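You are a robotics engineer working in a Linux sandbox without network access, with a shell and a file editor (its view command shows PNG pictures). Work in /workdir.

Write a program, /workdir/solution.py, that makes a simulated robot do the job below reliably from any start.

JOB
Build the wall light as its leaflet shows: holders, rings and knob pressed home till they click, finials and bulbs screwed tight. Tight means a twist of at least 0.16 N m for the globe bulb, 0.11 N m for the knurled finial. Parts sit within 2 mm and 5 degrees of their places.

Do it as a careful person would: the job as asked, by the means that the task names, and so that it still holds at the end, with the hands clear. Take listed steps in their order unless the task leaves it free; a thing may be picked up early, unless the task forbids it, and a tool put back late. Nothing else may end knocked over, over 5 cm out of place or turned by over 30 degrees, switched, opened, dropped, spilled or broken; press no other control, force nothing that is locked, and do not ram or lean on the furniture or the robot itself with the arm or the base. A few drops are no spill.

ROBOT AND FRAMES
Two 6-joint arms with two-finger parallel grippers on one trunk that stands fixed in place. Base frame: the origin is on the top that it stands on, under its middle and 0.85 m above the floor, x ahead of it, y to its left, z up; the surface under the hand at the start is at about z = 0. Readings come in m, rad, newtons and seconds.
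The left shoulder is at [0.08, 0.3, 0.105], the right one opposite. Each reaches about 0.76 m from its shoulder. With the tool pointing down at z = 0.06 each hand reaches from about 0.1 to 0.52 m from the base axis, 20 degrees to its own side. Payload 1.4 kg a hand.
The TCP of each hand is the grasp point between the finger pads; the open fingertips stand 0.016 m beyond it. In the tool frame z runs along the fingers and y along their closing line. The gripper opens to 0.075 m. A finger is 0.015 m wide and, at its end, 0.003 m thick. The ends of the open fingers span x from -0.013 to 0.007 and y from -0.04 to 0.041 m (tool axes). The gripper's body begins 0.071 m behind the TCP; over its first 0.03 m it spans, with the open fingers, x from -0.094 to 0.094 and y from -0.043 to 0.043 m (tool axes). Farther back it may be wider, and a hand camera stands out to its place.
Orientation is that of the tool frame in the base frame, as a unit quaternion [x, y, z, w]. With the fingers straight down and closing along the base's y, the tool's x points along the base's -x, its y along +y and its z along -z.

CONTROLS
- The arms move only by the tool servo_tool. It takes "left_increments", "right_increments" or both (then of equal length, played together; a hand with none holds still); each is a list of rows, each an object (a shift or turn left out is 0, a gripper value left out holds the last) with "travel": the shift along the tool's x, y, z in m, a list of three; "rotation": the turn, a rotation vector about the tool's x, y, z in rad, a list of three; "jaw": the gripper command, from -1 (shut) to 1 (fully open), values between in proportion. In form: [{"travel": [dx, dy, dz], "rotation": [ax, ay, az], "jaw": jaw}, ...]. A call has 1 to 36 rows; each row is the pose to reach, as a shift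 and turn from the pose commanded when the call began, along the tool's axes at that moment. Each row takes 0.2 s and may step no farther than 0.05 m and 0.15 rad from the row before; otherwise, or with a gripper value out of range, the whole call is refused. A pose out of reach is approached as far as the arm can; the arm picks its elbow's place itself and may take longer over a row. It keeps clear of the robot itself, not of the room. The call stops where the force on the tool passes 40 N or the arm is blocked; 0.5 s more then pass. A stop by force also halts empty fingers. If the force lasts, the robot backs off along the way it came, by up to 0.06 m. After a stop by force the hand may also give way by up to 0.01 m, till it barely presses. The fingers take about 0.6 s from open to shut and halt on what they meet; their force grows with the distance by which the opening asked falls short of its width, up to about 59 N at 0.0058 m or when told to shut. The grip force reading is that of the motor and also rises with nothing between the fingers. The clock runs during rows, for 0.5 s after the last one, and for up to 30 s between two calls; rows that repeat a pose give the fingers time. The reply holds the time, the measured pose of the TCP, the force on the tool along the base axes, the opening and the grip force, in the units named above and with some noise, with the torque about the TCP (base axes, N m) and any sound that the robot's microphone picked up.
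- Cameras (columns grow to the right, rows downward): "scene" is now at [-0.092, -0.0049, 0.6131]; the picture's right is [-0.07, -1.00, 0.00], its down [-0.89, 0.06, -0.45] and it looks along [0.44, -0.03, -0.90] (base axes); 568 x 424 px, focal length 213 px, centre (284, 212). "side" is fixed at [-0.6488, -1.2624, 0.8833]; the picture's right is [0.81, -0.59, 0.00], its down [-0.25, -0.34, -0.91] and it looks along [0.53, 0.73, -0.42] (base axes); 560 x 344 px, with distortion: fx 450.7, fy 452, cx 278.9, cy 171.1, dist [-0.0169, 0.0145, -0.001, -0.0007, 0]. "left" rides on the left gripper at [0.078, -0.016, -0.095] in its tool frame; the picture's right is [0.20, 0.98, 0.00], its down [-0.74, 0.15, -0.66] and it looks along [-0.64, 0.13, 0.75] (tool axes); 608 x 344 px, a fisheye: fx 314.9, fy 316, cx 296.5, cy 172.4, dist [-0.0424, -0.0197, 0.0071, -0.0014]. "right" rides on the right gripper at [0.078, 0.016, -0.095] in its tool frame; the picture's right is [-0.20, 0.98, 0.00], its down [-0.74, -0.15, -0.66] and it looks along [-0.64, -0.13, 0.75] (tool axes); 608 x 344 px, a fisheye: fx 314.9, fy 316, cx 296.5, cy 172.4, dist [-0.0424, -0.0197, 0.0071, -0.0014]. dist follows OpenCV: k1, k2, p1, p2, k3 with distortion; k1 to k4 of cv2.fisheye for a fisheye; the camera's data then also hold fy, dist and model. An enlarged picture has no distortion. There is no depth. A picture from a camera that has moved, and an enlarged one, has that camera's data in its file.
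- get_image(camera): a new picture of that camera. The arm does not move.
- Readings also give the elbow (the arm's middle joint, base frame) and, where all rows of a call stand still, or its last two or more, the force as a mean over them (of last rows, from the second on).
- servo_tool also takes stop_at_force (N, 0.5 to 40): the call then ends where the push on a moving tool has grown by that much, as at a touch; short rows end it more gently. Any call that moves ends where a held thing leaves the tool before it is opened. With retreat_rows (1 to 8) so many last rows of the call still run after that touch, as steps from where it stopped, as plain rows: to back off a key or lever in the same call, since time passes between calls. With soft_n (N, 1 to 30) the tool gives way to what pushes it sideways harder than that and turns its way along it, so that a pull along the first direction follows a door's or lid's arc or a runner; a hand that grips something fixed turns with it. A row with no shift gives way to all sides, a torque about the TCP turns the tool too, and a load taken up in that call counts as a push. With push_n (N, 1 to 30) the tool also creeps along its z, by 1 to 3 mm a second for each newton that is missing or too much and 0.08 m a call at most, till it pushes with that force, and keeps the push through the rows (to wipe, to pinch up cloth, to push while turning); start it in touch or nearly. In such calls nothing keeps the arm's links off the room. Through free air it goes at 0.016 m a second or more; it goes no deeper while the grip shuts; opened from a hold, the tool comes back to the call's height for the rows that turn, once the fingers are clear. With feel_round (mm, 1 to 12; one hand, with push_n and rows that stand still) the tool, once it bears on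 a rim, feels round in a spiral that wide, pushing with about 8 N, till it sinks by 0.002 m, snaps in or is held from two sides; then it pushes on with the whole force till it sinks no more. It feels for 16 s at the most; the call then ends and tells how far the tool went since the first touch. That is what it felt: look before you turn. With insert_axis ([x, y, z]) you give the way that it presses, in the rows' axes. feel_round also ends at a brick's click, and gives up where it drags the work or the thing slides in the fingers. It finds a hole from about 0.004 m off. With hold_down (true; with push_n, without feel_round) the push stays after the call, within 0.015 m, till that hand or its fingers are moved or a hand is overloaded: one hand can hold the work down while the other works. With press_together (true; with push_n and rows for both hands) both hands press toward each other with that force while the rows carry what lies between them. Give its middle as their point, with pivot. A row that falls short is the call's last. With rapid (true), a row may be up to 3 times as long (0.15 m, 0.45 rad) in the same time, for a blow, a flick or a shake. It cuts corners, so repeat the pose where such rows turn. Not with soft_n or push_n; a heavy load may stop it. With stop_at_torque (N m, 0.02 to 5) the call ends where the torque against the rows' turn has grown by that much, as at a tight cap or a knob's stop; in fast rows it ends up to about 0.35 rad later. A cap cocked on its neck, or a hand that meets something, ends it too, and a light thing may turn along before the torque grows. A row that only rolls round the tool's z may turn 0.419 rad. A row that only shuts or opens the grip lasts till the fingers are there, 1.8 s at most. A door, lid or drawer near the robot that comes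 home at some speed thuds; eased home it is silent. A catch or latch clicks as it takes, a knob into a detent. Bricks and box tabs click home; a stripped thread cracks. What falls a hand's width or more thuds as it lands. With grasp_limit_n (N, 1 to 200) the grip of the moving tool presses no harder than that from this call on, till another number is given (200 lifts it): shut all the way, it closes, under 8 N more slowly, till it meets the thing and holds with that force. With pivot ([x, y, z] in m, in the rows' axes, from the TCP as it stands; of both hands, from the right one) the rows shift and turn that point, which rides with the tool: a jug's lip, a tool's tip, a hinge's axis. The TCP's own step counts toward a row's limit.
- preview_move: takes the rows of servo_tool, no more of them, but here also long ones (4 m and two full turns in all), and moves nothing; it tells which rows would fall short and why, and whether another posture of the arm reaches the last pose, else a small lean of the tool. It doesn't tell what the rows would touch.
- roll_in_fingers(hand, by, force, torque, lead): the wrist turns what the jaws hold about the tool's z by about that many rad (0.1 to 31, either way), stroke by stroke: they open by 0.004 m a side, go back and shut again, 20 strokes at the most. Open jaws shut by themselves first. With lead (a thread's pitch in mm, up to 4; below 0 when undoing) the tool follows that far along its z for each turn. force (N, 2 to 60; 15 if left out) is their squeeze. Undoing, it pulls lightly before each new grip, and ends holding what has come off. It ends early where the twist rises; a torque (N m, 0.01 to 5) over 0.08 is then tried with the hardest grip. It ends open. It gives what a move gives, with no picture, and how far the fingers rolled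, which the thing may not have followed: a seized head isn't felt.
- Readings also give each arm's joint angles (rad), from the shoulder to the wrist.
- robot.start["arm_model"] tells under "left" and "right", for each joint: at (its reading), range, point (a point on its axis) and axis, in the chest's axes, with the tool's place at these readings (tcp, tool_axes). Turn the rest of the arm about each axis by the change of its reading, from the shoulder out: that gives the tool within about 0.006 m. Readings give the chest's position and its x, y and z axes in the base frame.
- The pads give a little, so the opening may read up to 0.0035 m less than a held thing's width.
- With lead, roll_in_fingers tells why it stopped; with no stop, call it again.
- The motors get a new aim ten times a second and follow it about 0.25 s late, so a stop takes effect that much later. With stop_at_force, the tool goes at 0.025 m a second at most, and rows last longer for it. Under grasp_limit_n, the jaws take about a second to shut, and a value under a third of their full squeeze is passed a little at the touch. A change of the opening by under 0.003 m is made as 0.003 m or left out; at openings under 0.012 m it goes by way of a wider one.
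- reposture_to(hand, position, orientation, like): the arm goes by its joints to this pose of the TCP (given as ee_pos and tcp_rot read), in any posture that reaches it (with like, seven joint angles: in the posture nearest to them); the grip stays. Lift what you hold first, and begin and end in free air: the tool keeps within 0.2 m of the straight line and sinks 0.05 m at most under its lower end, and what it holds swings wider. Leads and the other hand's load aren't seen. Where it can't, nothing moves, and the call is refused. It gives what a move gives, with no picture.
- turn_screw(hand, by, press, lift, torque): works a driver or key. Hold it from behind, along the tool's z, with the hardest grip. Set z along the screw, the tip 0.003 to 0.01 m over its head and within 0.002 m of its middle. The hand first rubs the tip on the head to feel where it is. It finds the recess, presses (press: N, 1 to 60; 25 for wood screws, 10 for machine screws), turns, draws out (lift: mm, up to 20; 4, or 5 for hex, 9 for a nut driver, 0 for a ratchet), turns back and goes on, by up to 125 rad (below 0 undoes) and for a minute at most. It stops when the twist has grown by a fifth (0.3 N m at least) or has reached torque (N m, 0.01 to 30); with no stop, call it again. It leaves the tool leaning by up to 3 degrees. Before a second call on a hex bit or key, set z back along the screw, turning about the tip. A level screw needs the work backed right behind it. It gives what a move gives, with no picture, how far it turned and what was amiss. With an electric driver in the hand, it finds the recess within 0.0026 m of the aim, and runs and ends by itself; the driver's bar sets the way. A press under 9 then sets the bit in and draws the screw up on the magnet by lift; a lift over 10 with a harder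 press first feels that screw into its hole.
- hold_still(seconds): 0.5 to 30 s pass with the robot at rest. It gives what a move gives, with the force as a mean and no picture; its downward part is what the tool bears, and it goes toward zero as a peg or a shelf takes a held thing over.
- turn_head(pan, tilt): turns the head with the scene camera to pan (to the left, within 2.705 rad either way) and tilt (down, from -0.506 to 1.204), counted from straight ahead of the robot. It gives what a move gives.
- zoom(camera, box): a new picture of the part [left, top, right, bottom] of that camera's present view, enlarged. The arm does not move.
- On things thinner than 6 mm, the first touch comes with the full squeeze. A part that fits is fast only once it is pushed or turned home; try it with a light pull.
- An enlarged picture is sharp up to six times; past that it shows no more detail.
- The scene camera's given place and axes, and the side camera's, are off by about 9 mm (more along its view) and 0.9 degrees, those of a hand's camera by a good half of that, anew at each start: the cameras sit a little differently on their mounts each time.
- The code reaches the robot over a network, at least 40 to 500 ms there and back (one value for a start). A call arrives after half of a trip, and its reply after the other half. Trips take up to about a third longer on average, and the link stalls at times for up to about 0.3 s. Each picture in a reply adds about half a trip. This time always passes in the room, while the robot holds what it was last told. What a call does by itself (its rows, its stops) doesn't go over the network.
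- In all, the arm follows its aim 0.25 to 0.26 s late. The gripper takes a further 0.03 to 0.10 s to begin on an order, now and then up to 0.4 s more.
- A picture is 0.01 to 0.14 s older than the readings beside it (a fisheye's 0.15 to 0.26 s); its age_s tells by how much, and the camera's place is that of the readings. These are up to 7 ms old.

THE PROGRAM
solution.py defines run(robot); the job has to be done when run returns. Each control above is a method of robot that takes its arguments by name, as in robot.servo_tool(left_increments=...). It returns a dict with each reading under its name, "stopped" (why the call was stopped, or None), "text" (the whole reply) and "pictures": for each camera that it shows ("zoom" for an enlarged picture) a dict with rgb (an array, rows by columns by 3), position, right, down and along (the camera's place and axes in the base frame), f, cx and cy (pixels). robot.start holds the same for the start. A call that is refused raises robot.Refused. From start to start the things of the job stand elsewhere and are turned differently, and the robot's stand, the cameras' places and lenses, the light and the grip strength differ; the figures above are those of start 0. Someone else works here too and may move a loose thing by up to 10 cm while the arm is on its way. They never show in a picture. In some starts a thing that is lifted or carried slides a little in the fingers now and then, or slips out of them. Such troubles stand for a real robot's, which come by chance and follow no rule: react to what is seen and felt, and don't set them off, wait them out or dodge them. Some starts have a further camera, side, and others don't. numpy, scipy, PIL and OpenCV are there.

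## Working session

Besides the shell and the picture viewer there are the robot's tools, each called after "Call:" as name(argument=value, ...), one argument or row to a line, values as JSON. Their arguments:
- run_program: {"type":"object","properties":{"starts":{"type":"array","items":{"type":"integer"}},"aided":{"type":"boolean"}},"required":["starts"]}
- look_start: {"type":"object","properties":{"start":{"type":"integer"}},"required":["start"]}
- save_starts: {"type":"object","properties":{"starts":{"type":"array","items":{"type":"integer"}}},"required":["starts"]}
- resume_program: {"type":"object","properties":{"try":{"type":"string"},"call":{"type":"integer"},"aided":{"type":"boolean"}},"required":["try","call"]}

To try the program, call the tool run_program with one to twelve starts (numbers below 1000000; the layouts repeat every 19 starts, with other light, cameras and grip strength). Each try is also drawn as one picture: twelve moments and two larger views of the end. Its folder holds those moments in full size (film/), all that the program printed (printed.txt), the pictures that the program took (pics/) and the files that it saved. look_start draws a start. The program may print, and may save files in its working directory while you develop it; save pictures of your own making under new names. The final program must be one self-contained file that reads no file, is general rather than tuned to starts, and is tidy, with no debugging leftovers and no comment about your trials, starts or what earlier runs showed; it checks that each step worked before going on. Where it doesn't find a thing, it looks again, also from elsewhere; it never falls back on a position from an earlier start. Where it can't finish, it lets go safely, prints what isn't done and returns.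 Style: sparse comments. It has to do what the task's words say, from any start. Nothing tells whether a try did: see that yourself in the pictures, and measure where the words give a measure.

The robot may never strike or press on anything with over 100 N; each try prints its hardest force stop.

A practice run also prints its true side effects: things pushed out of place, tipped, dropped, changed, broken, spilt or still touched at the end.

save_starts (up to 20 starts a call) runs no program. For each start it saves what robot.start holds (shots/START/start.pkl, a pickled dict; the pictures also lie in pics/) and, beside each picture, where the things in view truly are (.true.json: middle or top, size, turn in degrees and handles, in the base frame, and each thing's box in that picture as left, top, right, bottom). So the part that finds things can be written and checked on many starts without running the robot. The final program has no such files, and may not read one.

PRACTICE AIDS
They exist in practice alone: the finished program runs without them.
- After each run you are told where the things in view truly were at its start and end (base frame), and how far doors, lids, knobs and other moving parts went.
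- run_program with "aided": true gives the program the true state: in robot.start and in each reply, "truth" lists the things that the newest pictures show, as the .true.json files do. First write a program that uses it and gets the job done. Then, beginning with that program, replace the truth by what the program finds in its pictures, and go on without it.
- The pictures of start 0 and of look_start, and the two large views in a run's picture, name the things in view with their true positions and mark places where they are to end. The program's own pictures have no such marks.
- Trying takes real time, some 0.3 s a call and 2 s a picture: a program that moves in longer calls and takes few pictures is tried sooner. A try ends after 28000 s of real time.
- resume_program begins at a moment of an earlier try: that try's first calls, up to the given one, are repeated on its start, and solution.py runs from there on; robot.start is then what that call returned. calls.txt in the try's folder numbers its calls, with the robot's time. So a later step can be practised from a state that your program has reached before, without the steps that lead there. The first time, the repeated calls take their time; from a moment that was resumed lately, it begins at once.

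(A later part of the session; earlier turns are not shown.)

```bash
cd /workdir; sed -n 248,264p src/c_parts.py; cat src/e_space.py src/f_bench.py
```

```text
        density = cv2.blur(cv2.blur(mask, (int(1.6 * size) | 1,) * 2), (int(size) | 1,) * 2)
        _, peak, _, uv = cv2.minMaxLoc(density)
        if peak < 0.12:
            break
        trials = [(*slide(small, kind.shape, placed(uv, *p), 0.7 * size + 4), p) for p in [(0, 0, 0)] + postures]
        trials = [t for t in trials[:1] + sorted(trials[1:], key=lambda t: -t[0])[:8 if among else 3] if t[0] > 0.3]
        fits = [rest_fit(small, kind, placed(uv + move, *p), *(0.006, 1000, among) * bool(among)) for _, move, p in trials]
        fits = [f for f in fits if f and f.score > 0.35 and allowed(kind.centre(f.T)[:2])]
        fits = [rest_fit(view, kind, f.T, 0.003 if among else 0.001, 0, among) if k > 1 else f for f in fits]
        fit = max(filter(None, fits), key=lambda f: f.score, default=None)
        cv2.circle(mask, uv, int(0.9 * size), 0, -1)
        if fit and fit.score > 0.35:
            cv2.fillConvexPoly(mask, silhouette(small, kind, fit.T), 0)
            cv2.polylines(mask, [silhouette(small, kind, fit.T)], True, 0, 5)
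            found.append(fit)
    return found



# --------------------------------------------------------------- clearance

def solid(T, half, round_xy=0.0, round_all=0.0, weight=1.0, wall=2.0):
    """A rounded box or tube; the gap to it counts weight times, so that floors may be neared."""
    return np.r_[T[:3, :3].ravel(), T[:3, 3], half, round_xy, round_all, weight, wall / 2]


def slab(T, low, high, weight=1.0):
    return solid(T @ pose(p=(vec(*low) + high) / 2), (vec(*high) - low) / 2, weight=weight)


def drum(T, r, low, high, weight=1.0, wall=2.0):
    return solid(T @ shift(z=(low + high) / 2), (0, 0, (high - low) / 2), r, 0, weight, wall)


def rod(a, b, r):
    return solid(along_axis(b - a + 1e-9, (a + b) / 2), (0, 0, norm(b - a) / 2), 0, r)


def finger_points():
    points = []
    for z in (15.5, 12, 8, 3, -4, -13, -22, -33, -46, -60):
        back = np.interp(z, (-60, -45, 15.5), (-94, -62, -10))
        thick = np.interp(z, (-60, -41, -13, 13), (27, 19.5, 7.8, 3.2))
        for x in np.linspace(back, 6.5, 4 + int((6.5 - back) / 20)):
            points += [(x, y, z, np.interp(z, (-60, -13, 8), (8, 2.5, 0))) for y in (0, thick)]
    return mm(*points)


FINGER = finger_points()
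HAND = mm(*[(x, y, -86, 15) for x in (-80, -56, -32, -8) for y in (-29, 0, 29)],
          *[(-44, 0, z, 36) for z in (-122, -150, -178)], *[(x, 0, -122 + 0.1 * x, 15) for x in (5, 25, 45, 65)],
          (88, -14, -112, 19), (88, 14, -112, 19))


class Space:
    """Solids to keep clear of."""
    FAR = 0.04

    def __init__(self, solids):
        s = np.array(solids, np.float32)
        self.turn, self.centre, self.half = s[:, :9].reshape(-1, 3, 3), s[:, 9:12], s[:, 12:15]
        self.round_xy, self.round_all, self.weight, self.wall = s[:, 15:].T
        size = self.half + self.round_all[:, None] + np.outer(self.round_xy, (1, 1, 0))
        size = (abs(self.turn) @ size[..., None])[..., 0] + self.FAR
        self.low, self.high = self.centre - size, self.centre + size

    def gap(self, balls):
        """The least gap to any of these balls (x, y, z, radius), up to FAR."""
        p, r = balls[:, :3].astype(np.float32), balls[:, 3:].astype(np.float32)
        near = np.flatnonzero(((p + r).max(0) > self.low).all(1) & ((p - r).min(0) < self.high).all(1))
        if not len(near):
            return self.FAR
        d = abs((p - self.centre[near, None]) @ self.turn[near]) - self.half[near, None]
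        x, y, z = d[..., 0], d[..., 1], d[..., 2]
        flat = np.hypot(np.maximum(x, 0), np.maximum(y, 0)) + np.minimum(np.maximum(x, y), 0) - self.round_xy[near, None]
        flat = abs(flat + self.wall[near, None]) - self.wall[near, None]
        d = np.hypot(np.maximum(flat, 0), np.maximum(z, 0)) + np.minimum(np.maximum(flat, z), 0) - r.T
        return min(self.FAR, float(((d.min(1) - self.round_all[near]) * self.weight[near]).min()))

    def hand_gap(self, arm, q, opening, load=None, T=None):
        """The gap round the arm at q, where its tool is at T, with load's balls (in the tool's frame) in its fingers."""
        frames = _, elbow, wrist, centre, told = arm.chain.frames(q)
        T = arm.pose_at(q) if T is None else T
        motor = centre + 0.062 * cross(unit(centre - wrist), heading(math.pi / 2 - arm.chain.side * q[0]))
        fore = apply(T @ inv(told), [motor, centre, *wrist + np.outer((0, 0.25, 0.5), elbow - wrist)])
        balls = hand_balls(T, opening, load)
        return min(guard_gap(arm, frames, opening), self.gap(balls[len(HAND):]),
                   self.gap(np.concatenate([balls[:len(HAND)], np.column_stack([fore, (0.04,) * 5])])))


def hand_balls(T, opening, load=None):
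    tips = FINGER + (0, opening / 2, 0, 0)
    balls = np.concatenate([HAND, tips, tips * (1, -1, 1, 1)] + ([] if load is None else [load]))
    balls[:, :3] = apply(T, balls[:, :3])
    return balls


def mount_solids(foot):
    return [drum(foot, 0.05, 0, 0.14), slab(foot, mm(-35, -101, 0), mm(35, 101, 55))]


def guard_gap(arm, frames, opening):
    """Roughly the room left till the robot's own guard, which goes by the readings, stops the hand."""
    shoulder, elbow, _, _, T = frames
    x, y, _ = T[:3, 3] - 0.07 * T[:3, 2]
    if math.hypot(x - arm.chain.base[0], abs(y) - abs(arm.chain.base[1])) > 0.26 and math.hypot(x, y) > 0.22:
        return Space.FAR
    balls, upper = hand_balls(T, opening), elbow - shoulder
    d = balls[:, :3] - shoulder
    d -= np.outer(np.clip(d @ upper / (upper @ upper), 0, 1), upper)
    gap = min((np.linalg.norm(d, axis=1) - balls[:, 3]).min() - 0.03, arm.body.gap(balls))
    return Space.FAR if gap > 0.035 else 0.6 * (gap + 0.012)


def arm_solids(arm):
    shoulder, elbow, wrist, centre, T = arm.chain.frames(arm.q + arm.x[:6])
    p, T = apply(arm.mount, [shoulder, elbow, wrist, centre]), arm.mount @ T
    return [rod(a, b, 0.045) for a, b in zip(p, p[1:])] + [
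        slab(T, mm(-94, -62, -170), mm(8, 62, -45)), slab(T, mm(-62, -58, -45), mm(8, 58, 16)),
        slab(T, mm(0, -35, -135), mm(107, 35, -93))]


def tucked(waist):
    return vec(waist, -0.1, 1.55, 1.3, math.pi / 2, 0)


def route(arm, space, goal, opening, load=None, margin=0.02):
    """Joint waypoints from where the arm is to goal, or None."""
    start, levers = arm.q, vec(0.4, 0.45, 0.35, 0.24, 0.2, 0.12)
    length = lambda a, b: norm((a - b) * levers)
    ends = [(q, min(margin, space.hand_gap(arm, q, opening, load)) - 0.001) for q in (start, goal)]
    known = {}

    def clear(a, b):
        key = a.tobytes(), b.tobytes()
        if key not in known:
            steps = np.linspace(0, 1, 2 + int(length(a, b) / 0.008))
            known[key] = all(
                space.hand_gap(arm, q, opening, load) >= min(margin, *(g + 0.2 * length(q, e) for e, g in ends))
                for q in (a + s * (b - a) for s in np.r_[steps[::7], steps]))
        return known[key]

    def exits(q):
        T = arm.pose_at(q)
        lifts = [arm.solve(S, -0.3) for h in (0.03, 0.07) for S in (shift(z=h) @ T, T @ shift(z=-h))]
        lifts = [np.clip(v, arm.chain.low + 0.03, arm.chain.high - 0.03) for v in lifts if v is not None]
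        raised = [q - vec(0, a, b, 0, 0, 0) for a, b in ((0.12, 0), (0.28, 0), (0, 0.2), (0.15, 0.3))]
        return [q] + [v for v in lifts + raised + [tucked(q[0])] if arm.chain.margin(v) > 0.02]

    rng = np.random.default_rng(0)
    outs, ins = exits(start), exits(goal)
    middles = [tucked((start[0] + goal[0]) / 2) + rng.normal(size=6) * (0.3, 0.3, 0.3, 0.3, 0.4, 0.7) for _ in range(8)]
    paths = [[start, a, b, goal] for a in outs for b in ins]
    detours = [[start, a, m, b, goal] for m in middles if arm.chain.margin(m) > 0.05 for a in outs for b in ins]
    for group in (paths, detours):
        for path in sorted(group, key=lambda p: sum(length(a, b) + 0.01 * (a is not b) for a, b in zip(p, p[1:]))):
            if all(a is b or clear(a, b) for a, b in zip(path, path[1:])):
                return [b for a, b in zip(path, path[1:]) if a is not b]
    return None


# ------------------------------------------------------------------- bench

def levelled(T, z=0.0):
    return shift(T[0, 3], T[1, 3], z) @ spin(math.atan2(T[1, 0], T[0, 0]))


def within(T, half, xy):
    return (abs((np.asarray(xy) - T[:2, 3]) @ T[:2, :2]) < half).all(-1)


class Thing:
    """A part; place is its pose on the board once it is fitted."""

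    def __init__(self, fit):
        self.kind, self.place, self.sure, self.strikes, self.turned = fit.kind, None, False, 0, 0.0
        self.seen(fit)

    def seen(self, fit):
        self.T, self.score, self.askew, self.sharpness = fit.T, fit.score, fit.askew, fit.view.f / norm(fit.C[:3, 3])
        self.sure = self.sure or fit.sure

    @property
    def fitted(self):
        return self.place is not None

    @property
    def likely(self):
        return self.score > 0.5 and self.strikes < 4

    @property
    def centre(self):
        return self.kind.centre(self.T)

    @property
    def upright(self):
        return self.T[2, 2] > 0.9

    def solids(self):
        if self.kind is PLATE:
            return [slab(self.T, mm(-120, -28, 0), mm(120, 28, 16), 2)]
        if self.kind is BULB:
            return [drum(self.T, 0.01, 0, 0.03), solid(self.T @ shift(z=0.05), (0, 0, 0), 0, 0.024)]
        return [drum(self.T, *d, wall=0.003 if self.kind is SHADE else 2.0) for d in self.kind.drums]


class Bench:
    """What is known of the bench: the board, the trays and the parts, in the frame that the board anchors."""

    def __init__(self, robot, arms):
        self.robot, self.arms = robot, arms
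        self.lens = robot.start['pictures']['scene']
        self.fix, self.wood, self.cov = np.eye(4), WOOD, np.zeros((6, 6))
        self.board, self.trays, self.things, self.surveyed = None, [], [], False

    def look(self, point=None, radius=0.0):
        """A picture from the head, enlarged round point."""
        if point is None:
            view = View(self.robot.get_image(camera='scene')['pictures']['scene'])
        else:
            d = apply(inv(self.fix @ camera_pose(self.lens)), point)
            centre = np.clip(self.lens['f'] * d[:2] / d[2] + (self.lens['cx'], self.lens['cy']), 30, (538, 394))
            size = np.minimum(self.lens['f'] * radius / d[2] * vec(1.34, 1), np.minimum(centre, vec(568, 424) - centre))
            box = [int(round(v)) for v in np.r_[centre - size, centre + size]]
            view = View(self.robot.zoom(camera='scene', box=box)['pictures']['zoom'])
        view.T, view.cov, view.wood = self.fix @ view.told, self.cov, self.wood
        self.mask(view)
        return view

    def mask(self, view, own=None):
        """Blocks out the robot."""
        view.block([0 * EZ], 0.066)
        for arm in self.arms:
            shoulder, elbow, wrist, centre, T = arm.chain.frames(arm.q + arm.x[:6])
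            links, T = apply(arm.mount, [arm.chain.base - 0.08 * EZ, shoulder, elbow, wrist, centre]), arm.mount @ T
            view.block(apply(arm.foot, mm(*[(x, s * y, z) for x in (-38, 38) for s in (-1, 1) for y, z in ((116, 0), (45, 80))])))
            for k, radius in enumerate((0.045, 0.038, 0.05, 0.045)[:2 if arm is own else 4]):
                view.block(links[k:k + 2], radius + 0.004)
            if arm is not own:
                view.block(apply(T, np.r_[HAND[:, :3], mm((0, 45, 10), (0, -45, 10))]), 0.028)

    def find_board(self):
        """Finds the board from the head, and corrects that camera's pose by it."""
        wide = self.look()
        colour = wide.wood_colour()
        self.wood = wide.wood = self.wood if colour is None else colour
        seen, fits = [], []
        for T in board_guesses(wide):
            if all(norm(T[:3, 3] - p) > 0.06 for p in seen):
                seen.append(T[:3, 3])
                view = self.look(T[:3, 3], 0.17)
                spread = np.diag((0.012, 0.012, 0.008, 0.02, 0.02, 0.06))
                fits += filter(None, [find(view, BOARD, G, spread, tries=8000) for G in (T, T @ shift(y=0.026) @ spin(math.pi))])
                if any(f.quality > 0.6 for f in fits):
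                    break
        fit = max(fits, key=lambda f: f.quality, default=None)
        if not fit or fit.quality < 0.45:
            return False
        doubt = adjoint(fit.view.T) * vec(0.005, 0.005, 0.008, 0.008, 0.008, 0.008)
        prior, A = doubt @ doubt.T, adjoint(inv(fit.T))[2:5]
        noise = 4 * np.linalg.inv(fit.info + np.eye(6))[2:5, 2:5] + np.diag(vec(1, 4, 2) ** 2) * 1e-6
        gain = prior @ A.T @ np.linalg.inv(A @ prior @ A.T + noise)
        step = twist(-gain @ untwist(inv(levelled(fit.T)) @ fit.T)[2:5])
        self.fix, self.board = step @ self.fix, levelled(step @ fit.T)
        doubt = adjoint(self.board) * vec(0.001, 0.001, 0.0015, 0.004, 0.004, 0.002)
        self.cov = doubt @ doubt.T
        wide.T = self.fix @ wide.told
        self.find_trays(wide)
        return True

    def find_trays(self, wide):
        self.trays = []
        for side, (half, posts) in zip((1, -1), TRAYS):
            T = tray_guess(wide, half, lambda xy: side * (xy[..., 1] - self.board[1, 3]) > 0.1)
            fit = find(self.look(T[:3, 3], 0.16), tray_shape(half), T, np.diag((0.008, 0.008, 1e-4, 1e-4, 1e-4, 0.04)))
            self.trays.append((levelled(fit.T) if fit and fit.quality > 0.25 else T, half, posts))
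        self.back = max(T[0, 3] + half[0] for T, half, _ in self.trays)
        self.ends = self.trays[1][0][1, 3] - self.trays[1][1][1], self.trays[0][0][1, 3] + self.trays[0][1][1]

    def track_board(self):
        """Finds the board anew from the head; gives how far it has been moved, or None."""
        view, shape, steps = self.look(self.board[:3, 3], 0.24), self.assembly(), np.arange(-2, 3) * 0.045
        fit = find(view, shape, self.board, np.diag(vec(1, 1, 1, 2, 2, 4) * 1e-3))
        if not fit or fit.quality < 0.55:
            fits = [find(view, shape, shift(x, y) @ self.board, np.diag(vec(18, 18, 1, 2, 2, 150) * 1e-3), tries=8000)
                    for x in steps for y in steps]
            fit = max(filter(None, [fit, *fits]), key=lambda f: f.quality, default=None)
        log('track', fit and round(fit.quality, 2), fit and untwist(inv(self.board) @ fit.T) * 1e3)
        if not fit or fit.quality < 0.3:
            return None
        moved = norm(untwist(inv(self.board) @ levelled(fit.T)) * (1, 1, 0, 0, 0, 0.1))
        if moved > 0.004:
            self.move_board(levelled(fit.T))
        return moved

    @property
    def covered(self):
        return any(t.fitted and t.kind is PLATE for t in self.things)

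    def floor(self, xy):
        if within(self.board @ shift(*SEATS[1]), (0.116, 0.024), xy):
            return PLATE_TOP if self.covered else SEAT_TOP
        if self.on_board(xy):
            return SLAB_TOP
        return TRAY_FLOOR if any(within(T, half, xy) for T, half, _ in self.trays) else 0.0

    def on_board(self, xy):
        return within(self.board, (0.135, 0.05), xy)

    def open_ground(self, xy, more=0.0):
        """Where loose parts are likely to lie; more widens that toward the things beside the trays."""
        x, y, (low, high) = xy[..., 0], xy[..., 1], self.ends
        return ((x > -0.01 - more / 2) & (x < self.back + np.where(abs(y - self.board[1, 3]) < 0.17, 0.025, 0.005))
                & (y > low - more - np.where(x < 0.18, 0.06, 0.005)) & (y < high + more + np.where(x < 0.25, 0.06, 0.02))
                & ~self.on_board(xy) & ~sum(within(arm.foot, (0.045, 0.105), xy) for arm in self.arms).astype(bool))

    def outskirts(self, xy):
        return self.open_ground(xy, 0.1) & ~self.open_ground(xy)

    def move_board(self, T):
        self.board = T
        for thing in self.things:
            if thing.fitted:
                thing.T = T @ thing.place

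    def assembly(self):
        """The board's shape with what is fitted to it."""
        fitted = [t for t in self.things if t.fitted]
        shape = board_shape(self.covered)
        for thing in fitted:
            shaded = thing.kind is ROSETTE and any(t.kind is SHADE and t.place[0, 3] == thing.place[0, 3] for t in fitted)
            shape.add(thing.kind.outside, *thing.place[:3, 3], edges=not shaded)
        return shape

    def loose(self, kind=None):
        return [t for t in self.things if not t.fitted and kind in (None, t.kind)]

    def missing(self, least=0.5):
        known = [t.kind for t in self.things if t.fitted or (t.likely and t.score > least)]
        return [k for k in (PLATE, *ROUND_KINDS) if known.count(k) < k.count]

    def take_in(self, view, kinds, widely=False):
        """Adds the parts that a view shows on open ground; widely, also the plain ones among the other things."""
        found = []
        if PLATE in kinds:
            fits = [rest_fit(view, PLATE, shift(z=self.floor(T[:2, 3])) @ T, 0.008, 2000)
                    for T in plate_guesses(view, self.open_ground)]
            fits = [f for f in fits if f and f.score > 0.45 and not within(self.board, (0.13, 0.045), apply(f.T, PLATE.rim)[:, :2]).any()]
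            found += sorted(fits, key=lambda f: -f.score)[:1]
        for kind in (k for k in ROUND_KINDS if k in kinds):
            taken = [(t.kind, t.T) for t in self.things if t.fitted or (t.kind not in kinds and t.score > 0.55)]
            taken += [(f.kind, f.T) for f in found if f.score > 0.65 or f.kind is PLATE]
            found += spot(view, kind, self.floor, self.open_ground, taken)
            if widely:
                found += [f for f in spot(view, kind, self.floor, self.outskirts, taken, 5) if f.score > 0.63]
        self.enlist(found)

    def take_in_fallen(self, view, lost):
        """Adds what looks like a part that has fallen: it may lie askew, and on the board."""
        kind, among = lost.kind, [(self.assembly(), self.board)]
        view = view.without(*among[0])
        if kind is PLATE:
            found = [rest_fit(view, kind, levelled(lost.T, z), 0.02, 20000, among) for z in (0.01, 0.03, 0.05, 0.07)]
        else:
            taken = [(t.kind, t.T) for t in self.things if (t.kind.tint == kind.tint if t.fitted else t.likely)]
            allowed = lambda xy: self.open_ground(xy) | self.on_board(xy)
            found = spot(view, kind, self.floor, allowed, taken, 10, among)
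        log('fallen', *('%.2f %s %s;' % (f.score, (kind.centre(f.T) * 1e3).round(), f.T[:3, 2]) for f in found if f))
        self.enlist(f for f in found if f and f.score > 0.55)

    def enlist(self, fits):
        """Of two parts that claim one place, the better or closer seen stays."""
        news = sorted(map(Thing, fits), key=lambda t: t.score)
        holes = [apply(T, (x, y, 0)) for T, _, posts in self.trays for x, y, r, _ in posts if r > 0.01]
        holes += [apply(t.T, (x, 0, 0)) for t in self.loose() + news if t.kind is PLATE for x, _ in SEATS]
        false = lambda t: t.kind.tint == 'black' and any(norm((t.centre - p)[:2]) < 0.015 for p in holes)
        self.things = [t for t in self.things if t.fitted or not false(t)]
        for new in itertools.filterfalse(false, news):
            rivals = [t for t in self.loose() if self.clash(t, new)]
            if (all(new.score + 0.15 * math.log(new.sharpness / t.sharpness) > t.score for t in rivals)
                    and all(norm(t.centre - new.centre) > 0.012 for t in self.things if t.fitted and t.kind is new.kind)):
                self.things = [t for t in self.things if t not in rivals] + [new]
        self.keep_best(spare=1)

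    def keep_best(self, spare):
        for kind in (PLATE, *ROUND_KINDS):
            ranked = sorted((t for t in self.things if t.kind is kind), key=lambda t: -t.score * t.likely - t.fitted)
            self.things = [t for t in self.things if t not in ranked[kind.count + spare:]]

    @staticmethod
    def clash(a, b):
        if PLATE in (a.kind, b.kind):
            plate, other = (a, b) if a.kind is PLATE else (b, a)
            return bool(within(plate.T, (0.12, 0.028), other.centre[:2]))
        return norm((a.centre - b.centre)[:2]) < (1.3 if a.kind is b.kind is BULB else 0.8) * (
            a.kind.radius + b.kind.radius) / (1 + (a.kind is b.kind is BULB) / 2)

    def cluttered(self, x0, y0, x1, y1, height):
        """Solids for a zone where other things stand; a part that lies in it has some room round it."""
        boxes = [(x0, y0, x1, y1)]
        for x, y, _ in (t.centre for t in self.loose() if t.likely):
            if x0 - 0.01 < x < x1 + 0.01 and y0 - 0.01 < y < y1 + 0.01:
                left, right = max(x0, x - 0.04), min(x1, x + 0.04)
                boxes = [(x0, y0, left, y1), (right, y0, x1, y1), (left, y0, right, y - 0.04), (left, y + 0.04, right, y1)]
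        return [slab(np.eye(4), (a, b, 0), (c, d, height)) for a, b, c, d in boxes if a < c and b < d]

    def furniture(self):
        """What stands on the bench besides the parts. Appliances stand behind the trays, and other things beside them."""
        world = np.eye(4)
        solids = [rod(0 * EZ, vec(*self.lens['position']), 0.04), drum(world, 0.06, 0, 0.04),
                  slab(world, (0.64, -1, 0), (1, 1, 0.8)), *(s for arm in self.arms for s in mount_solids(arm.foot))]
        if self.board is None:
            return solids + [slab(world, (0.45, -1, 0), (1, 1, 0.2))]
        low, high = self.ends
        solids += [slab(world, (self.back + 0.025, -1, 0), (1, 1, 0.045)),
                   slab(world, (self.back + 0.025, -1, 0), (1, self.trays[0][0][1, 3] - 0.17, 0.1)),
                   slab(world, (self.back + 0.06, -1, 0), (1, 1, 0.1)),
                   slab(world, (self.back + 0.01, -1, 0), (1, low + 0.03, 0.25)),
                   slab(world, (self.back + 0.01, high + 0.03, 0), (1, 1, 0.25)),
                   *self.cluttered(0.2, -1, 1, low - 0.004, 0.025), *self.cluttered(0.2, high + 0.03, 1, 1, 0.03),
                   *self.cluttered(-1, high + 0.09, 1, 1, 0.04),
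                   slab(self.board, mm(-135, -50, 0), mm(135, 50, 20), 2),
                   solid(self.board @ shift(*SEATS[1], BOX_TOP / 2), (0.116, 0.024, BOX_TOP / 2), weight=2, wall=0.003),
                   drum(self.board @ shift(*SHAFT), 0.003, 0, SHAFT_TOP)]
        solids += [drum(self.board @ shift(*at), 0.016, 0, SEAT_TOP, 2) for at in SEATS]
        solids += [drum(self.board @ shift(*at), 0.003, 0, STUD_TOP) for at in STUDS]
        return solids + [drum(T @ shift(x, y), r, 0, TRAY_FLOOR + h, 2) for T, _, posts in self.trays for x, y, r, h in posts]

    def space(self, arm, without=(), others=True):
        """What this arm has to keep clear of; till the parts are known, that is all that is low."""
        solids = [slab(np.eye(4), (-1, -1, -0.1), (1, 1, 0.0 if self.surveyed else 0.085), 4 if self.surveyed else 1)]
        solids += [s for other in self.arms if others and other is not arm for s in arm_solids(other)]
        for T, (a, b), _ in self.trays:
            solids.append(slab(T, (-a, -b, 0), (a, b, TRAY_FLOOR), 4))
            solids += [slab(T @ spin(k * math.pi / 2), (w - 0.004, -d, 0), (w + 0.001, d, 0.012), 3)
                       for k, (w, d) in enumerate(((a, b), (b, a)) * 2)]
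        return Space(solids + self.furniture() + [s for t in self.things if t not in without for s in t.solids()])
```

```bash
cd /workdir; cat src/h_handler.py
```

```text
# ---------------------------------------------------------------- handling

TIP, HOVER, SET_RISE, MOST_LEAN, DETOUR, SHAVES = 0.016, 0.035, 0.025, 54, 1.0, (0.001, -0.002, -0.005)
Stance = collections.namedtuple('Stance', 'cost tool gap')
Plan = collections.namedtuple('Plan', 'cost arm thing clasp pick target put')


def cheapest(options):
    return min(filter(None, options), key=lambda option: option.cost, default=None)


@functools.cache
def clasps(kind, most_lean):
    """The tool's poses in the frame of a part that it holds, with their costs. For a mere move, lean hardly counts and
    a long part may be taken by its ends; to fit a bulb, the camera should see its cap."""
    move = most_lean > MOST_LEAN
    worth = lambda lean: 0.1 * abs(lean * RAD) if move else abs(lean * RAD) + (kind is BULB) * (2 if lean < 0 else 0.4 * (lean < 10))
    options = [(worth(lean) + 0.15 * k + abs(skew), kind.grip, lean, skew, depth)
               for lean in range(-174, 181, 6) if abs(lean) <= most_lean for k, depth in enumerate(kind.depths)
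               for skew in ((0, -0.6, 0.6) if move and kind is BULB else (0,))]
    if move and kind in (HOLDER, FINIAL):
        options += [(0.8, kind.height / 2, 90, skew * RAD, kind.depths[1]) for skew in (-90, 90)]
    return [(cost, tool_pose(EZ * grip, 0, lean * RAD) @ spin(skew) @ shift(x=0.002, z=depth - TIP))
            for cost, grip, lean, skew, depth in sorted(options)]


def ways_round(kind, T):
    """The part's pose turned about its axis in each way that it may be taken, with a cost."""
    if kind is PLATE:
        return [(T, 0), (T @ spin(math.pi), 0)]
    if T[2, 2] > 0.9 or T[2, 2] < -0.9:
        return [(T @ spin(k * math.pi / 12), 0) for k in range(24)]
    y = unit(cross(EZ, T[:3, 2]))
    T = pose(np.c_[cross(y, T[:3, 2]), y, T[:3, 2]], T[:3, 3])
    return [(T @ spin(half + a), abs(a)) for half in (0, math.pi) for a in (0, -0.25, 0.25, -0.5, 0.5)]


def nearest_like(kind, T, target):
    """The target, turned about its axis to be as like T as it can."""
    x = inv(target)[:3, :3] @ between(T[:3, 2], target[:3, 2]) @ T[:3, 0]
    turn = math.atan2(x[1], x[0])
    return target @ spin(round(turn / math.pi) * math.pi if kind is PLATE else turn)


def deepest(arm, q, kind, T):
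    """The posture that is commanded to bring a part to T: beyond q where it is pressed home there."""
    return q + arm.pressing(q, -28 * EZ) if kind in (HOLDER, RING, KNOB) and T[2, 3] > SLAB_TOP else q


class Handler(Surveyor):
    """Picks parts up and sets them down."""

    def __init__(self, robot):
        super().__init__(robot)
        self.least, self.stances = SHAVES[0], {}
        self.start_afresh()

    def start_afresh(self):
        self.lost, self.search = None, None
        for arm in self.arms:
            arm.refused = []

    def stance(self, arm, space, kind, T, G, rise):
        """The handiest pose of the tool for a part at T, held at G, that is free for a straight rise."""
        key = arm, T.tobytes(), G.tobytes(), rise, self.least
        if key not in self.stances:
            self.stances[key] = self.best_stance(arm, space, kind, T, G, rise, self.least)
        return self.stances[key]

    @staticmethod
    def best_stance(arm, space, kind, T, G, rise, least):
        options, best, width = [], Stance(math.inf, None, None), kind.span(inv(G))
        tight = lambda gap: (max(0, 0.009 - gap) / 0.008) ** 2 if gap > least else math.inf
        for turned, cost in ways_round(kind, T):
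            tool = turned @ G
            q = arm.solve(tool, 0.05) if tool[2, 2] < -0.35 else None
            top = None if q is None else arm.solve(shift(z=rise) @ tool, 0.04)
            if top is not None and all(abs(top - refused).max() > 0.15 for refused in arm.refused):
                cramped = max(0, 0.15 - min(arm.chain.margin(q), arm.chain.margin(top)))
                options.append((cost + 1.5 * (1 + tool[2, 2]) + 3 * cramped + 0.1 * abs(q[5]), tool, q, top))
        for cost, tool, q, top in sorted(options, key=lambda o: o[0]):
            if cost >= best.cost - 0.02:
                break
            sight = np.linspace(apply(tool, arm.eye[:3, 3]), tool[:3, 3], 12)[:-2] + 0.5 * rise * EZ
            cost += 0.5 * (space.gap(np.c_[sight, np.full(10, 0.006)]) < 0)
            room = guard_gap(arm, arm.chain.frames(deepest(arm, q, kind, T)), width)
            for extra, play in ((0, 0.016), (0.1, 0.01), (0.25, 0.006), (0.5, 0.0045)):
                opening, gap = min(0.075, width + play), room
                for s in (0, 0.15, 0.35, 0.65, 1):
                    if cost + extra + tight(gap) < best.cost - 0.02:
                        gap = min(gap, space.hand_gap(arm, q + s * (top - q), opening, T=shift(z=s * rise) @ tool))
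                if cost + extra + tight(gap) < best.cost - 0.02:
                    best = Stance(cost + extra + tight(gap), tool, opening)
                if gap < least - 0.04:
                    break
        return best if best.gap else None

    def plan(self, arm, thing, targets, rise, most_lean, start=None):
        """The handiest way for this arm to take a thing, from where it is or from start, straight to a (cost, pose) target."""
        kind, space, best = thing.kind, self.bench.space(arm, [thing], others=False), None
        doubt = 0.3 * thing.strikes + 2 * max(0, 0.7 - thing.score)
        for cost, G in clasps(kind, most_lean):
            for more, target in targets:
                more += doubt + cost
                pick = (best is None or more < best.cost) and self.stance(arm, space, kind, thing.T if start is None else start, G, HOVER)
                put = pick and (best is None or more + pick.cost < best.cost) and self.stance(arm, space, kind, target, G, rise)
                best = cheapest([best, put and Plan(more + pick.cost + put.cost, arm, thing, G, pick, target, put)])
        return best

    def rests(self, thing, arms, lying):
        """Poses on clear ground, handy for these arms, in which a thing may stand, or lie with its top toward the last arm."""
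        bench, kind, spots = self.bench, thing.kind, []
        space = Space(bench.furniture() + [s for t in bench.things if t is not thing for s in t.solids()])
        for xy in (vec(x, y) for x in np.arange(0.1, bench.back, 0.02) for y in np.arange(*bench.ends, 0.02)):
            reach = [norm(xy - arm.foot[:2, 3]) for arm in arms]
            floors = {bench.floor(xy + d) for d in itertools.product((-0.035, 0.035), repeat=2)}
            if min(reach) > 0.19 and max(reach) < 0.48 and norm(xy) > 0.17 and len(floors) == 1:
                gap = space.gap(np.array([[*xy, bench.floor(xy) + 0.025, 0.02]]))
                cost = 3 * max(abs(r - 0.3) for r in reach) + 15 * (Space.FAR - gap) + 0.3 * norm(xy - thing.centre[:2])
                if gap > kind.radius - 0.008:
                    spots.append((cost + 0.2 * (lying and not bench.floor(xy)), xy))
        used = []
        for _, xy in sorted(spots, key=lambda s: s[0]):
            if len(used) < 4 and all(norm(xy - other) > 0.05 for other in used):
                used.append(xy)
                bearing = math.atan2(*(arms[-1].foot[:2, 3] - xy)[::-1])
                bearings = bearing + (vec(0, -1.2, 1.2, -1.9, 1.9) if kind is BULB else vec(0, -1, 1))
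                postures = [(t * RAD, a) for t in kind.lies[:1] or [88] * int(thing.T[2, 2] < -0.5) for a in bearings] if lying else [(0, 0)]
                for T in (kind.resting(xy, bench.floor(xy), *posture) for posture in postures):
                    rim = apply(T, kind.rim)
                    level = kind is not PLATE or all(bench.floor(p + (p - xy) / 4) == bench.floor(xy) for p in rim[:, :2])
                    if level and (lying or kind is not BULB) and space.gap(np.c_[rim, np.zeros(len(rim))]) > 0.006:
                        yield T

    def detour(self, thing, ideal, direct, lying):
        """The handiest way to set a thing down where direct(thing, pose) has a plan for it, or where it can be stood up."""
        def onward(rest):
            if thing.kind is BULB or not lying:
                return direct(thing, rest)
            xy = thing.kind.centre(rest)[:2]
            return self.plan(ideal.arm, thing, [(DETOUR + ideal.cost, thing.kind.resting(xy, self.bench.floor(xy)))], SET_RISE, 90, rest)

        plans = []
        for arm in self.arms:
            space = self.bench.space(arm, [thing], others=False)
            if any(self.stance(arm, space, thing.kind, thing.T, G, HOVER) for _, G in clasps(thing.kind, 180)):
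                ways = [(onward(rest), rest) for rest in self.rests(thing, (arm, ideal.arm), lying)]
                targets = [(DETOUR + way.cost + 0.02 * k, rest) for k, (way, rest) in enumerate(ways) if way]
                plans.append(self.plan(arm, thing, targets, SET_RISE, 180))
        return cheapest(plans)

    def handiest(self, thing, target, rise):
        """The plan that suits target best, wherever the thing is now; a closer shave where there is no other."""
        self.stances = {}
        for self.least in SHAVES:
            plan = cheapest(self.plan(arm, thing, [(0, target)], rise, MOST_LEAN, target) for arm in self.arms)
            if plan:
                return plan
        raise Trouble(f'no hand reaches the place of the {thing.kind.name}')

    def choose(self, things, target, rise, spare_lean):
        """The next move with one of these things: straight to target where that is handy, else to a rest on the way."""
        ideal = self.handiest(things[0], target, rise)
        for k, self.least in enumerate(SHAVES[SHAVES.index(self.least):]):
            lean = min(MOST_LEAN, abs(math.asin(ideal.clasp[0, 2])) / RAD + spare_lean + 12 * k + 1)
            direct = lambda thing, start=None: cheapest(self.plan(arm, thing, [(0, target)], rise, lean, start) for arm in self.arms)
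            plan = cheapest(map(direct, things))
            for lying, bearable in ((False, 1.5), (True, 3.5)):
                if plan is None or plan.cost > ideal.cost + bearable:
                    plan = cheapest([plan, *(self.detour(thing, ideal, direct, lying) for thing in things)])
            if plan:
                return plan
        return None

    def inspect(self, arm, thing):
        """Looks at a thing from close by."""
        kind = thing.kind
        distance, radius = (0.3, 0.16) if kind is PLATE else (0.17, kind.height / 2 + 0.03)
        axis = thing.T[:3, 2] if kind is HOLDER and not thing.upright else None
        if self.stand_over(arm, thing.centre, distance, axis):
            return self.refind(arm, thing, self.view_from_hand(arm, thing.centre, radius), thorough=True)
        thing.sure = True
        return True

    def refind(self, arm, thing, view, thorough=False):
        """Corrects a thing's pose from a close view; True where it is about as it was thought to be."""
        kind, before, bench = thing.kind, copy.copy(thing), self.bench
        among = [(bench.assembly(), bench.board)] if thing.askew else None
        view = view.without(*among[0]) if among else view
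        fits = [rest_fit(view, kind, thing.T, 0.005 if among else 0.003, 5000 if among else 1500, among)]
        doubtful = thorough or not fits[0] or fits[0].score < (0.8 if kind is KNOB else 0.6)
        if doubtful and kind is not PLATE and (among or bench.open_ground(thing.centre[:2], 0.1)):
            others = [(t.kind, t.T) for t in bench.things if t is not thing and (t.kind.tint == kind.tint if t.fitted else t.likely)]
            near = lambda xy: np.linalg.norm(xy - before.centre[:2], axis=-1) < 0.025
            fits += spot(view, kind, bench.floor, near, others, 2, among)
        fit = max(filter(None, fits), key=lambda f: f.score + 0.03 * (f is fits[0]), default=None)
        log('refind', kind.name, [f and round(f.score, 2) for f in fits], fit and (kind.centre(fit.T) - before.centre) * 1e3, fit and fit.T[:3, 2], fit and fit.sure)
        if fit and thing.score > 0.8 and norm(kind.centre(fit.T) - thing.centre) < 0.004:
            fit.score = max(fit.score, 0.85 * fit.quality)
        if not fit or fit.score < (0.62 if bench.outskirts(thing.centre[:2]) else 0.5):
            self.lose(thing)
            return False
        thing.seen(fit)
        return norm(thing.centre - before.centre) < 0.008 and angle_of(thing.T[:3, 2], before.T[:3, 2]) < 0.25

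    def lose(self, thing, fell=False):
        """Forgets a thing; the next search begins where it was, unless it was only a doubtful find."""
        self.bench.things.remove(thing)
        fell = fell or self.bench.on_board(thing.centre[:2])
        if fell or thing.score > 0.8:
            thing.askew = thing.askew or fell
            self.lost, self.search = thing, None

    def recheck(self, arm, thing):
        kind = thing.kind
        size = 0.11 if kind is PLATE else max(kind.radius, kind.height / 2) + 0.02
        return self.refind(arm, thing, self.view_from_hand(arm, thing.centre, size))

    def take(self, plan, recheck):
        """Shuts the fingers on the planned thing; False where it has to be planned anew."""
        arm, thing, kind = plan.arm, plan.thing, plan.thing.kind
        self.make_room(arm)
        if (thing.askew or not thing.upright) and (thing.sharpness < 3500 or not thing.sure) and not self.inspect(arm, thing):
            return False
        taken, planned = plan.pick.tool @ inv(plan.clasp), arm.solve(shift(z=HOVER) @ plan.pick.tool)
        above = arm.solve(shift(z=HOVER) @ nearest_like(kind, taken, thing.T) @ plan.clasp, 0.01)
        wide = min(0.075, plan.pick.gap + 0.02 * (guard_gap(arm, arm.chain.frames(planned), 0.075) > 0.015))
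        if above is None or not self.travel(arm, above, gap=wide, rest=2, then=[arm.solve(plan.pick.tool)]):
            arm.refused.append(planned)
            return False
        if not recheck(arm, thing):
            if thing not in self.bench.things:
                arm.refused.append(planned)
            return False
        tool = nearest_like(kind, taken, thing.T) @ plan.clasp
        reach = min(HOVER, kind.height - kind.grip + kind.depths[0] + 0.004 if thing.upright else kind.radius + 0.012)
        stopped = arm.glide(shift(z=reach) @ tool, gap=plan.pick.gap)
        arm.settle(shift(z=reach) @ tool, 0.001)
        stopped = stopped or arm.glide(shift(z=0.004) @ tool, pace=0.008) or arm.glide(tool, rest=0)
        log('at part', stopped, (arm.tool[:3, 3] - tool[:3, 3]) * 1e3, arm.force)
        if not stopped and arm.tool[2, 3] - tool[2, 3] < 0.005:
            arm.settle(tool, 0.001, tries=2)
        if not stopped and norm(arm.tool[:3, 3] - tool[:3, 3]) < 0.0035:
            hold = inv(arm.tool) @ nearest_like(kind, taken, thing.T)
            arm.grip(kind.squeeze)
            log('gripped', arm.opening, arm.reply[arm.name + '_grip_force'], (arm.tool[:3, 3] - tool[:3, 3]) * 1e3)
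            if -0.005 < arm.opening - kind.span(hold) < 0.002:
                arm.held, arm.hold = thing, centred(kind, hold)
                return True
            arm.open(plan.pick.gap)
        else:
            arm.refused.append(planned)
        arm.glide(shift(z=HOVER) @ tool)
        thing.sharpness, thing.strikes = 1, thing.strikes + 1
        return False

    def pick(self, plan):
        if self.take(plan, self.recheck):
            plan.arm.glide(shift(z=0.012) @ plan.arm.tool, shift(z=HOVER) @ plan.arm.tool)
        return self.holding(plan.arm)

    def holding(self, arm):
        """Is the part still in the fingers? One that has slipped out is forgotten."""
        if arm.held and arm.empty:
            log('LOST', arm.held.kind.name, arm.opening, arm.tool[:3, 3] * 1e3)
            arm.held.T = arm.tool @ arm.hold
            self.lose(arm.held, fell=True)
            arm.held = None
        return arm.held is not None

    def sight_held(self, arm):
        """Measures how the part sits in the fingers."""
        kind = arm.held.kind
        size = 0.1 if kind is PLATE else max(kind.radius, kind.height / 2) + 0.012
        view = arm.look(apply(arm.tool, apply(arm.hold, EZ * kind.height / 2) + 0.02 * EX * (kind is PLATE)), size)
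        view.cov = np.zeros((6, 6))
        about = adjoint(inv(arm.hold) @ pose(p=apply(arm.hold, EZ * kind.grip)))
        T, shape, fits = view.T @ inv(arm.eye) @ arm.hold, kind.shape if kind is SHADE else kind.outside, []
        tilt = 0.001 if axis_hidden(view, kind, T) else 0.03 if kind.height > 0.03 else 0.008
        for doubt, tilt in ((1, tilt), (4, 0.1 if tilt > 0.001 else tilt)):
            skew = tilt if kind is BULB else 0.008
            spread = about * vec(0.0012 * doubt, 0.0005, 0.001 * doubt, skew, tilt, skew)
            fits += filter(None, [find(view, shape, T, spread, tries=1500 * doubt)])
        log('held', kind.name, *('%.2f %s' % (f.quality, np.linalg.solve(about, untwist(inv(arm.hold) @ arm.eye @ f.C)) * 1e3) for f in fits))
        fit = max(fits, key=lambda f: f.quality - (0.1 if f.quality > 0.7 else 0.2) * fits.index(f), default=None)
        if fit and fit.quality > 0.42:
            arm.hold = arm.eye @ fit.C
            return True
        return False

    def carry(self, arm, target, rise):
        """Brings the held part over target and measures it there, or higher up where it is hidden; gives the stance, or None."""
        raised = False
        for _ in range(5):
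            hold = arm.hold
            stance = self.best_stance(arm, self.bench.space(arm, [arm.held]), arm.held.kind, target, inv(hold), rise, self.least - 0.004)
            if stance is None:
                break
            above, inward = arm.solve(shift(z=rise) @ stance.tool), 0.004 * unit(arm.foot[:2, 3] - target[:2, 3])
            below = [arm.solve(shift(*aside) @ stance.tool, -0.1) for aside in (0 * inward, inward)]
            arrived = self.travel(arm, above, rest=2, then=[deepest(arm, q, arm.held.kind, target) for q in below if q is not None])
            if not self.holding(arm):
                break
            if not arrived:
                arm.refused.append(above)
            elif not self.sight_held(arm) and not raised:
                raised, aloft = True, arm.solve(shift(z=0.06) @ arm.tool)
                if aloft is not None and self.travel(arm, aloft, rest=2):
                    self.sight_held(arm)
            elif norm(arm.hold[:3, 3] - hold[:3, 3]) < 0.003:
                return stance
        return None

    def tool_for(self, arm, target):
        """The tool's pose, the nearest to its present one, that puts the held part at target."""
        return nearest_like(arm.held.kind, arm.tool @ arm.hold, target) @ inv(arm.hold)

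    def release(self, arm, rise):
        """Opens the fingers as far as they have room, and lifts them off."""
        thing, tool, space = arm.held, arm.tool, self.bench.space(arm, [arm.held])
        gap = max((thing.kind.span(arm.hold) + play for play in (0.012, 0.008, 0.0045)),
                  key=lambda gap: min(0.003, space.hand_gap(arm, arm.q, gap)) + 0.05 * gap)
        thing.T, arm.held = tool @ arm.hold, None
        arm.open(gap)
        log('release', gap, arm.opening)
        if arm.glide(shift(z=0.01) @ tool, shift(z=rise) @ tool):
            arm.glide(tool @ shift(z=-rise))

    def set_down(self, arm, targets):
        """Sets the held part down in the first of these poses that the arm can reach, else on whatever is below it."""
        thing = arm.held
        for target in targets:
            if self.carry(arm, target, SET_RISE):
                tool = self.tool_for(arm, target)
                arm.glide(shift(z=0.005) @ tool)
                arm.settle(shift(z=0.005) @ tool, 0.002, tries=2)
                stopped = arm.glide(shift(z=-0.002) @ tool, pace=0.004, free=False)
                log('set down', (arm.tool[:3, 3] - tool[:3, 3]) * 1e3, arm.force)
                if stopped or arm.tool[2, 3] - tool[2, 3] > 0.007:
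                    arm.glide(shift(z=SET_RISE) @ tool)
                elif self.holding(arm):
                    self.release(arm, SET_RISE)
                    thing.T = shift(*(thing.centre - thing.kind.centre(target))[:2]) @ target
                    thing.askew, thing.sharpness = False, 1000
            if not self.holding(arm):
                return
        any(arm.glide(shift(z=-0.025) @ arm.tool, free=False, stop_at_force=7) for _ in range(12))
        self.release(arm, SET_RISE)
        self.lose(thing, fell=True)

    def resorts(self, arm):
        """All poses in which the held part might be set down; the one that it came from is the plate's first choice."""
        thing = arm.held
        return itertools.chain([thing.T] * (thing.kind is PLATE), self.rests(thing, [arm], False), self.rests(thing, [arm], True), [thing.T])

    def locate(self, kind, near):
        """The parts of a kind to choose from, fallen ones before all others; looks for one that is missing."""
        bench, lost = self.bench, self.lost
        if kind in bench.missing():
            self.search = self.search or self.searches(kind, lost.centre if lost else near, lost if lost and lost.askew else None)
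            any(kind not in bench.missing() for _ in self.search)
        things = sorted((t for t in bench.loose(kind) if t.likely), key=lambda t: t.strikes - t.score)
        if not things:
            raise Trouble(f'no {kind.name} is to be found')
        return [t for t in things if t.askew] or things

    def advance(self, things, target, rise, spare_lean):
        """Makes one move with one of these things; gives the arm that then holds it ready for target, or None."""
        plan = self.choose(things, target, rise, spare_lean)
        if plan is None:
            log('no plan', things[0].kind.name, [t.centre * 1e3 for t in things])
            self.make_room(min(self.arms, key=lambda arm: norm(arm.foot[:3, 3] - things[0].centre)))
            things[0].strikes += 2
            self.inspect(self.busy, things[0])
            return None
        log('plan', plan.thing.kind.name, plan.arm.name, 'direct' * (plan.target is target), 'cost %.2f' % plan.cost, plan.thing.centre * 1e3, 'lean %.0f' % (math.atan2(plan.clasp[0, 2], -plan.clasp[2, 2]) / RAD), '%.2f %.3f %.2f %.3f' % (plan.pick.cost, plan.pick.gap, plan.put.cost, plan.put.gap), plan.thing.kind.centre(plan.target) * 1e3, self.least)
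        if self.pick(plan) and plan.target is not target:
            self.set_down(plan.arm, itertools.chain([plan.target], self.resorts(plan.arm)))
        return plan.arm if plan.arm.held else None


def centred(kind, hold):
    """How a part at hold, in the tool's frame, sits once the fingers have shut on it."""
    R, endwise = hold[:3, :3], kind.span(hold) != kind.width
    grip, across = (kind.height / 2, R[:, 2]) if endwise else (kind.grip, R[:, 1])
    if endwise or kind is PLATE:
        R = between(across, EY * np.sign(across[1])) @ R
    elif kind is not BULB:
        R = between(R[:, 2], unit(R[:, 2] * (1, 0, 1))) @ R
    return pose(R, apply(hold, EZ * grip) * (1, 0, 1)) @ shift(z=-grip)
```

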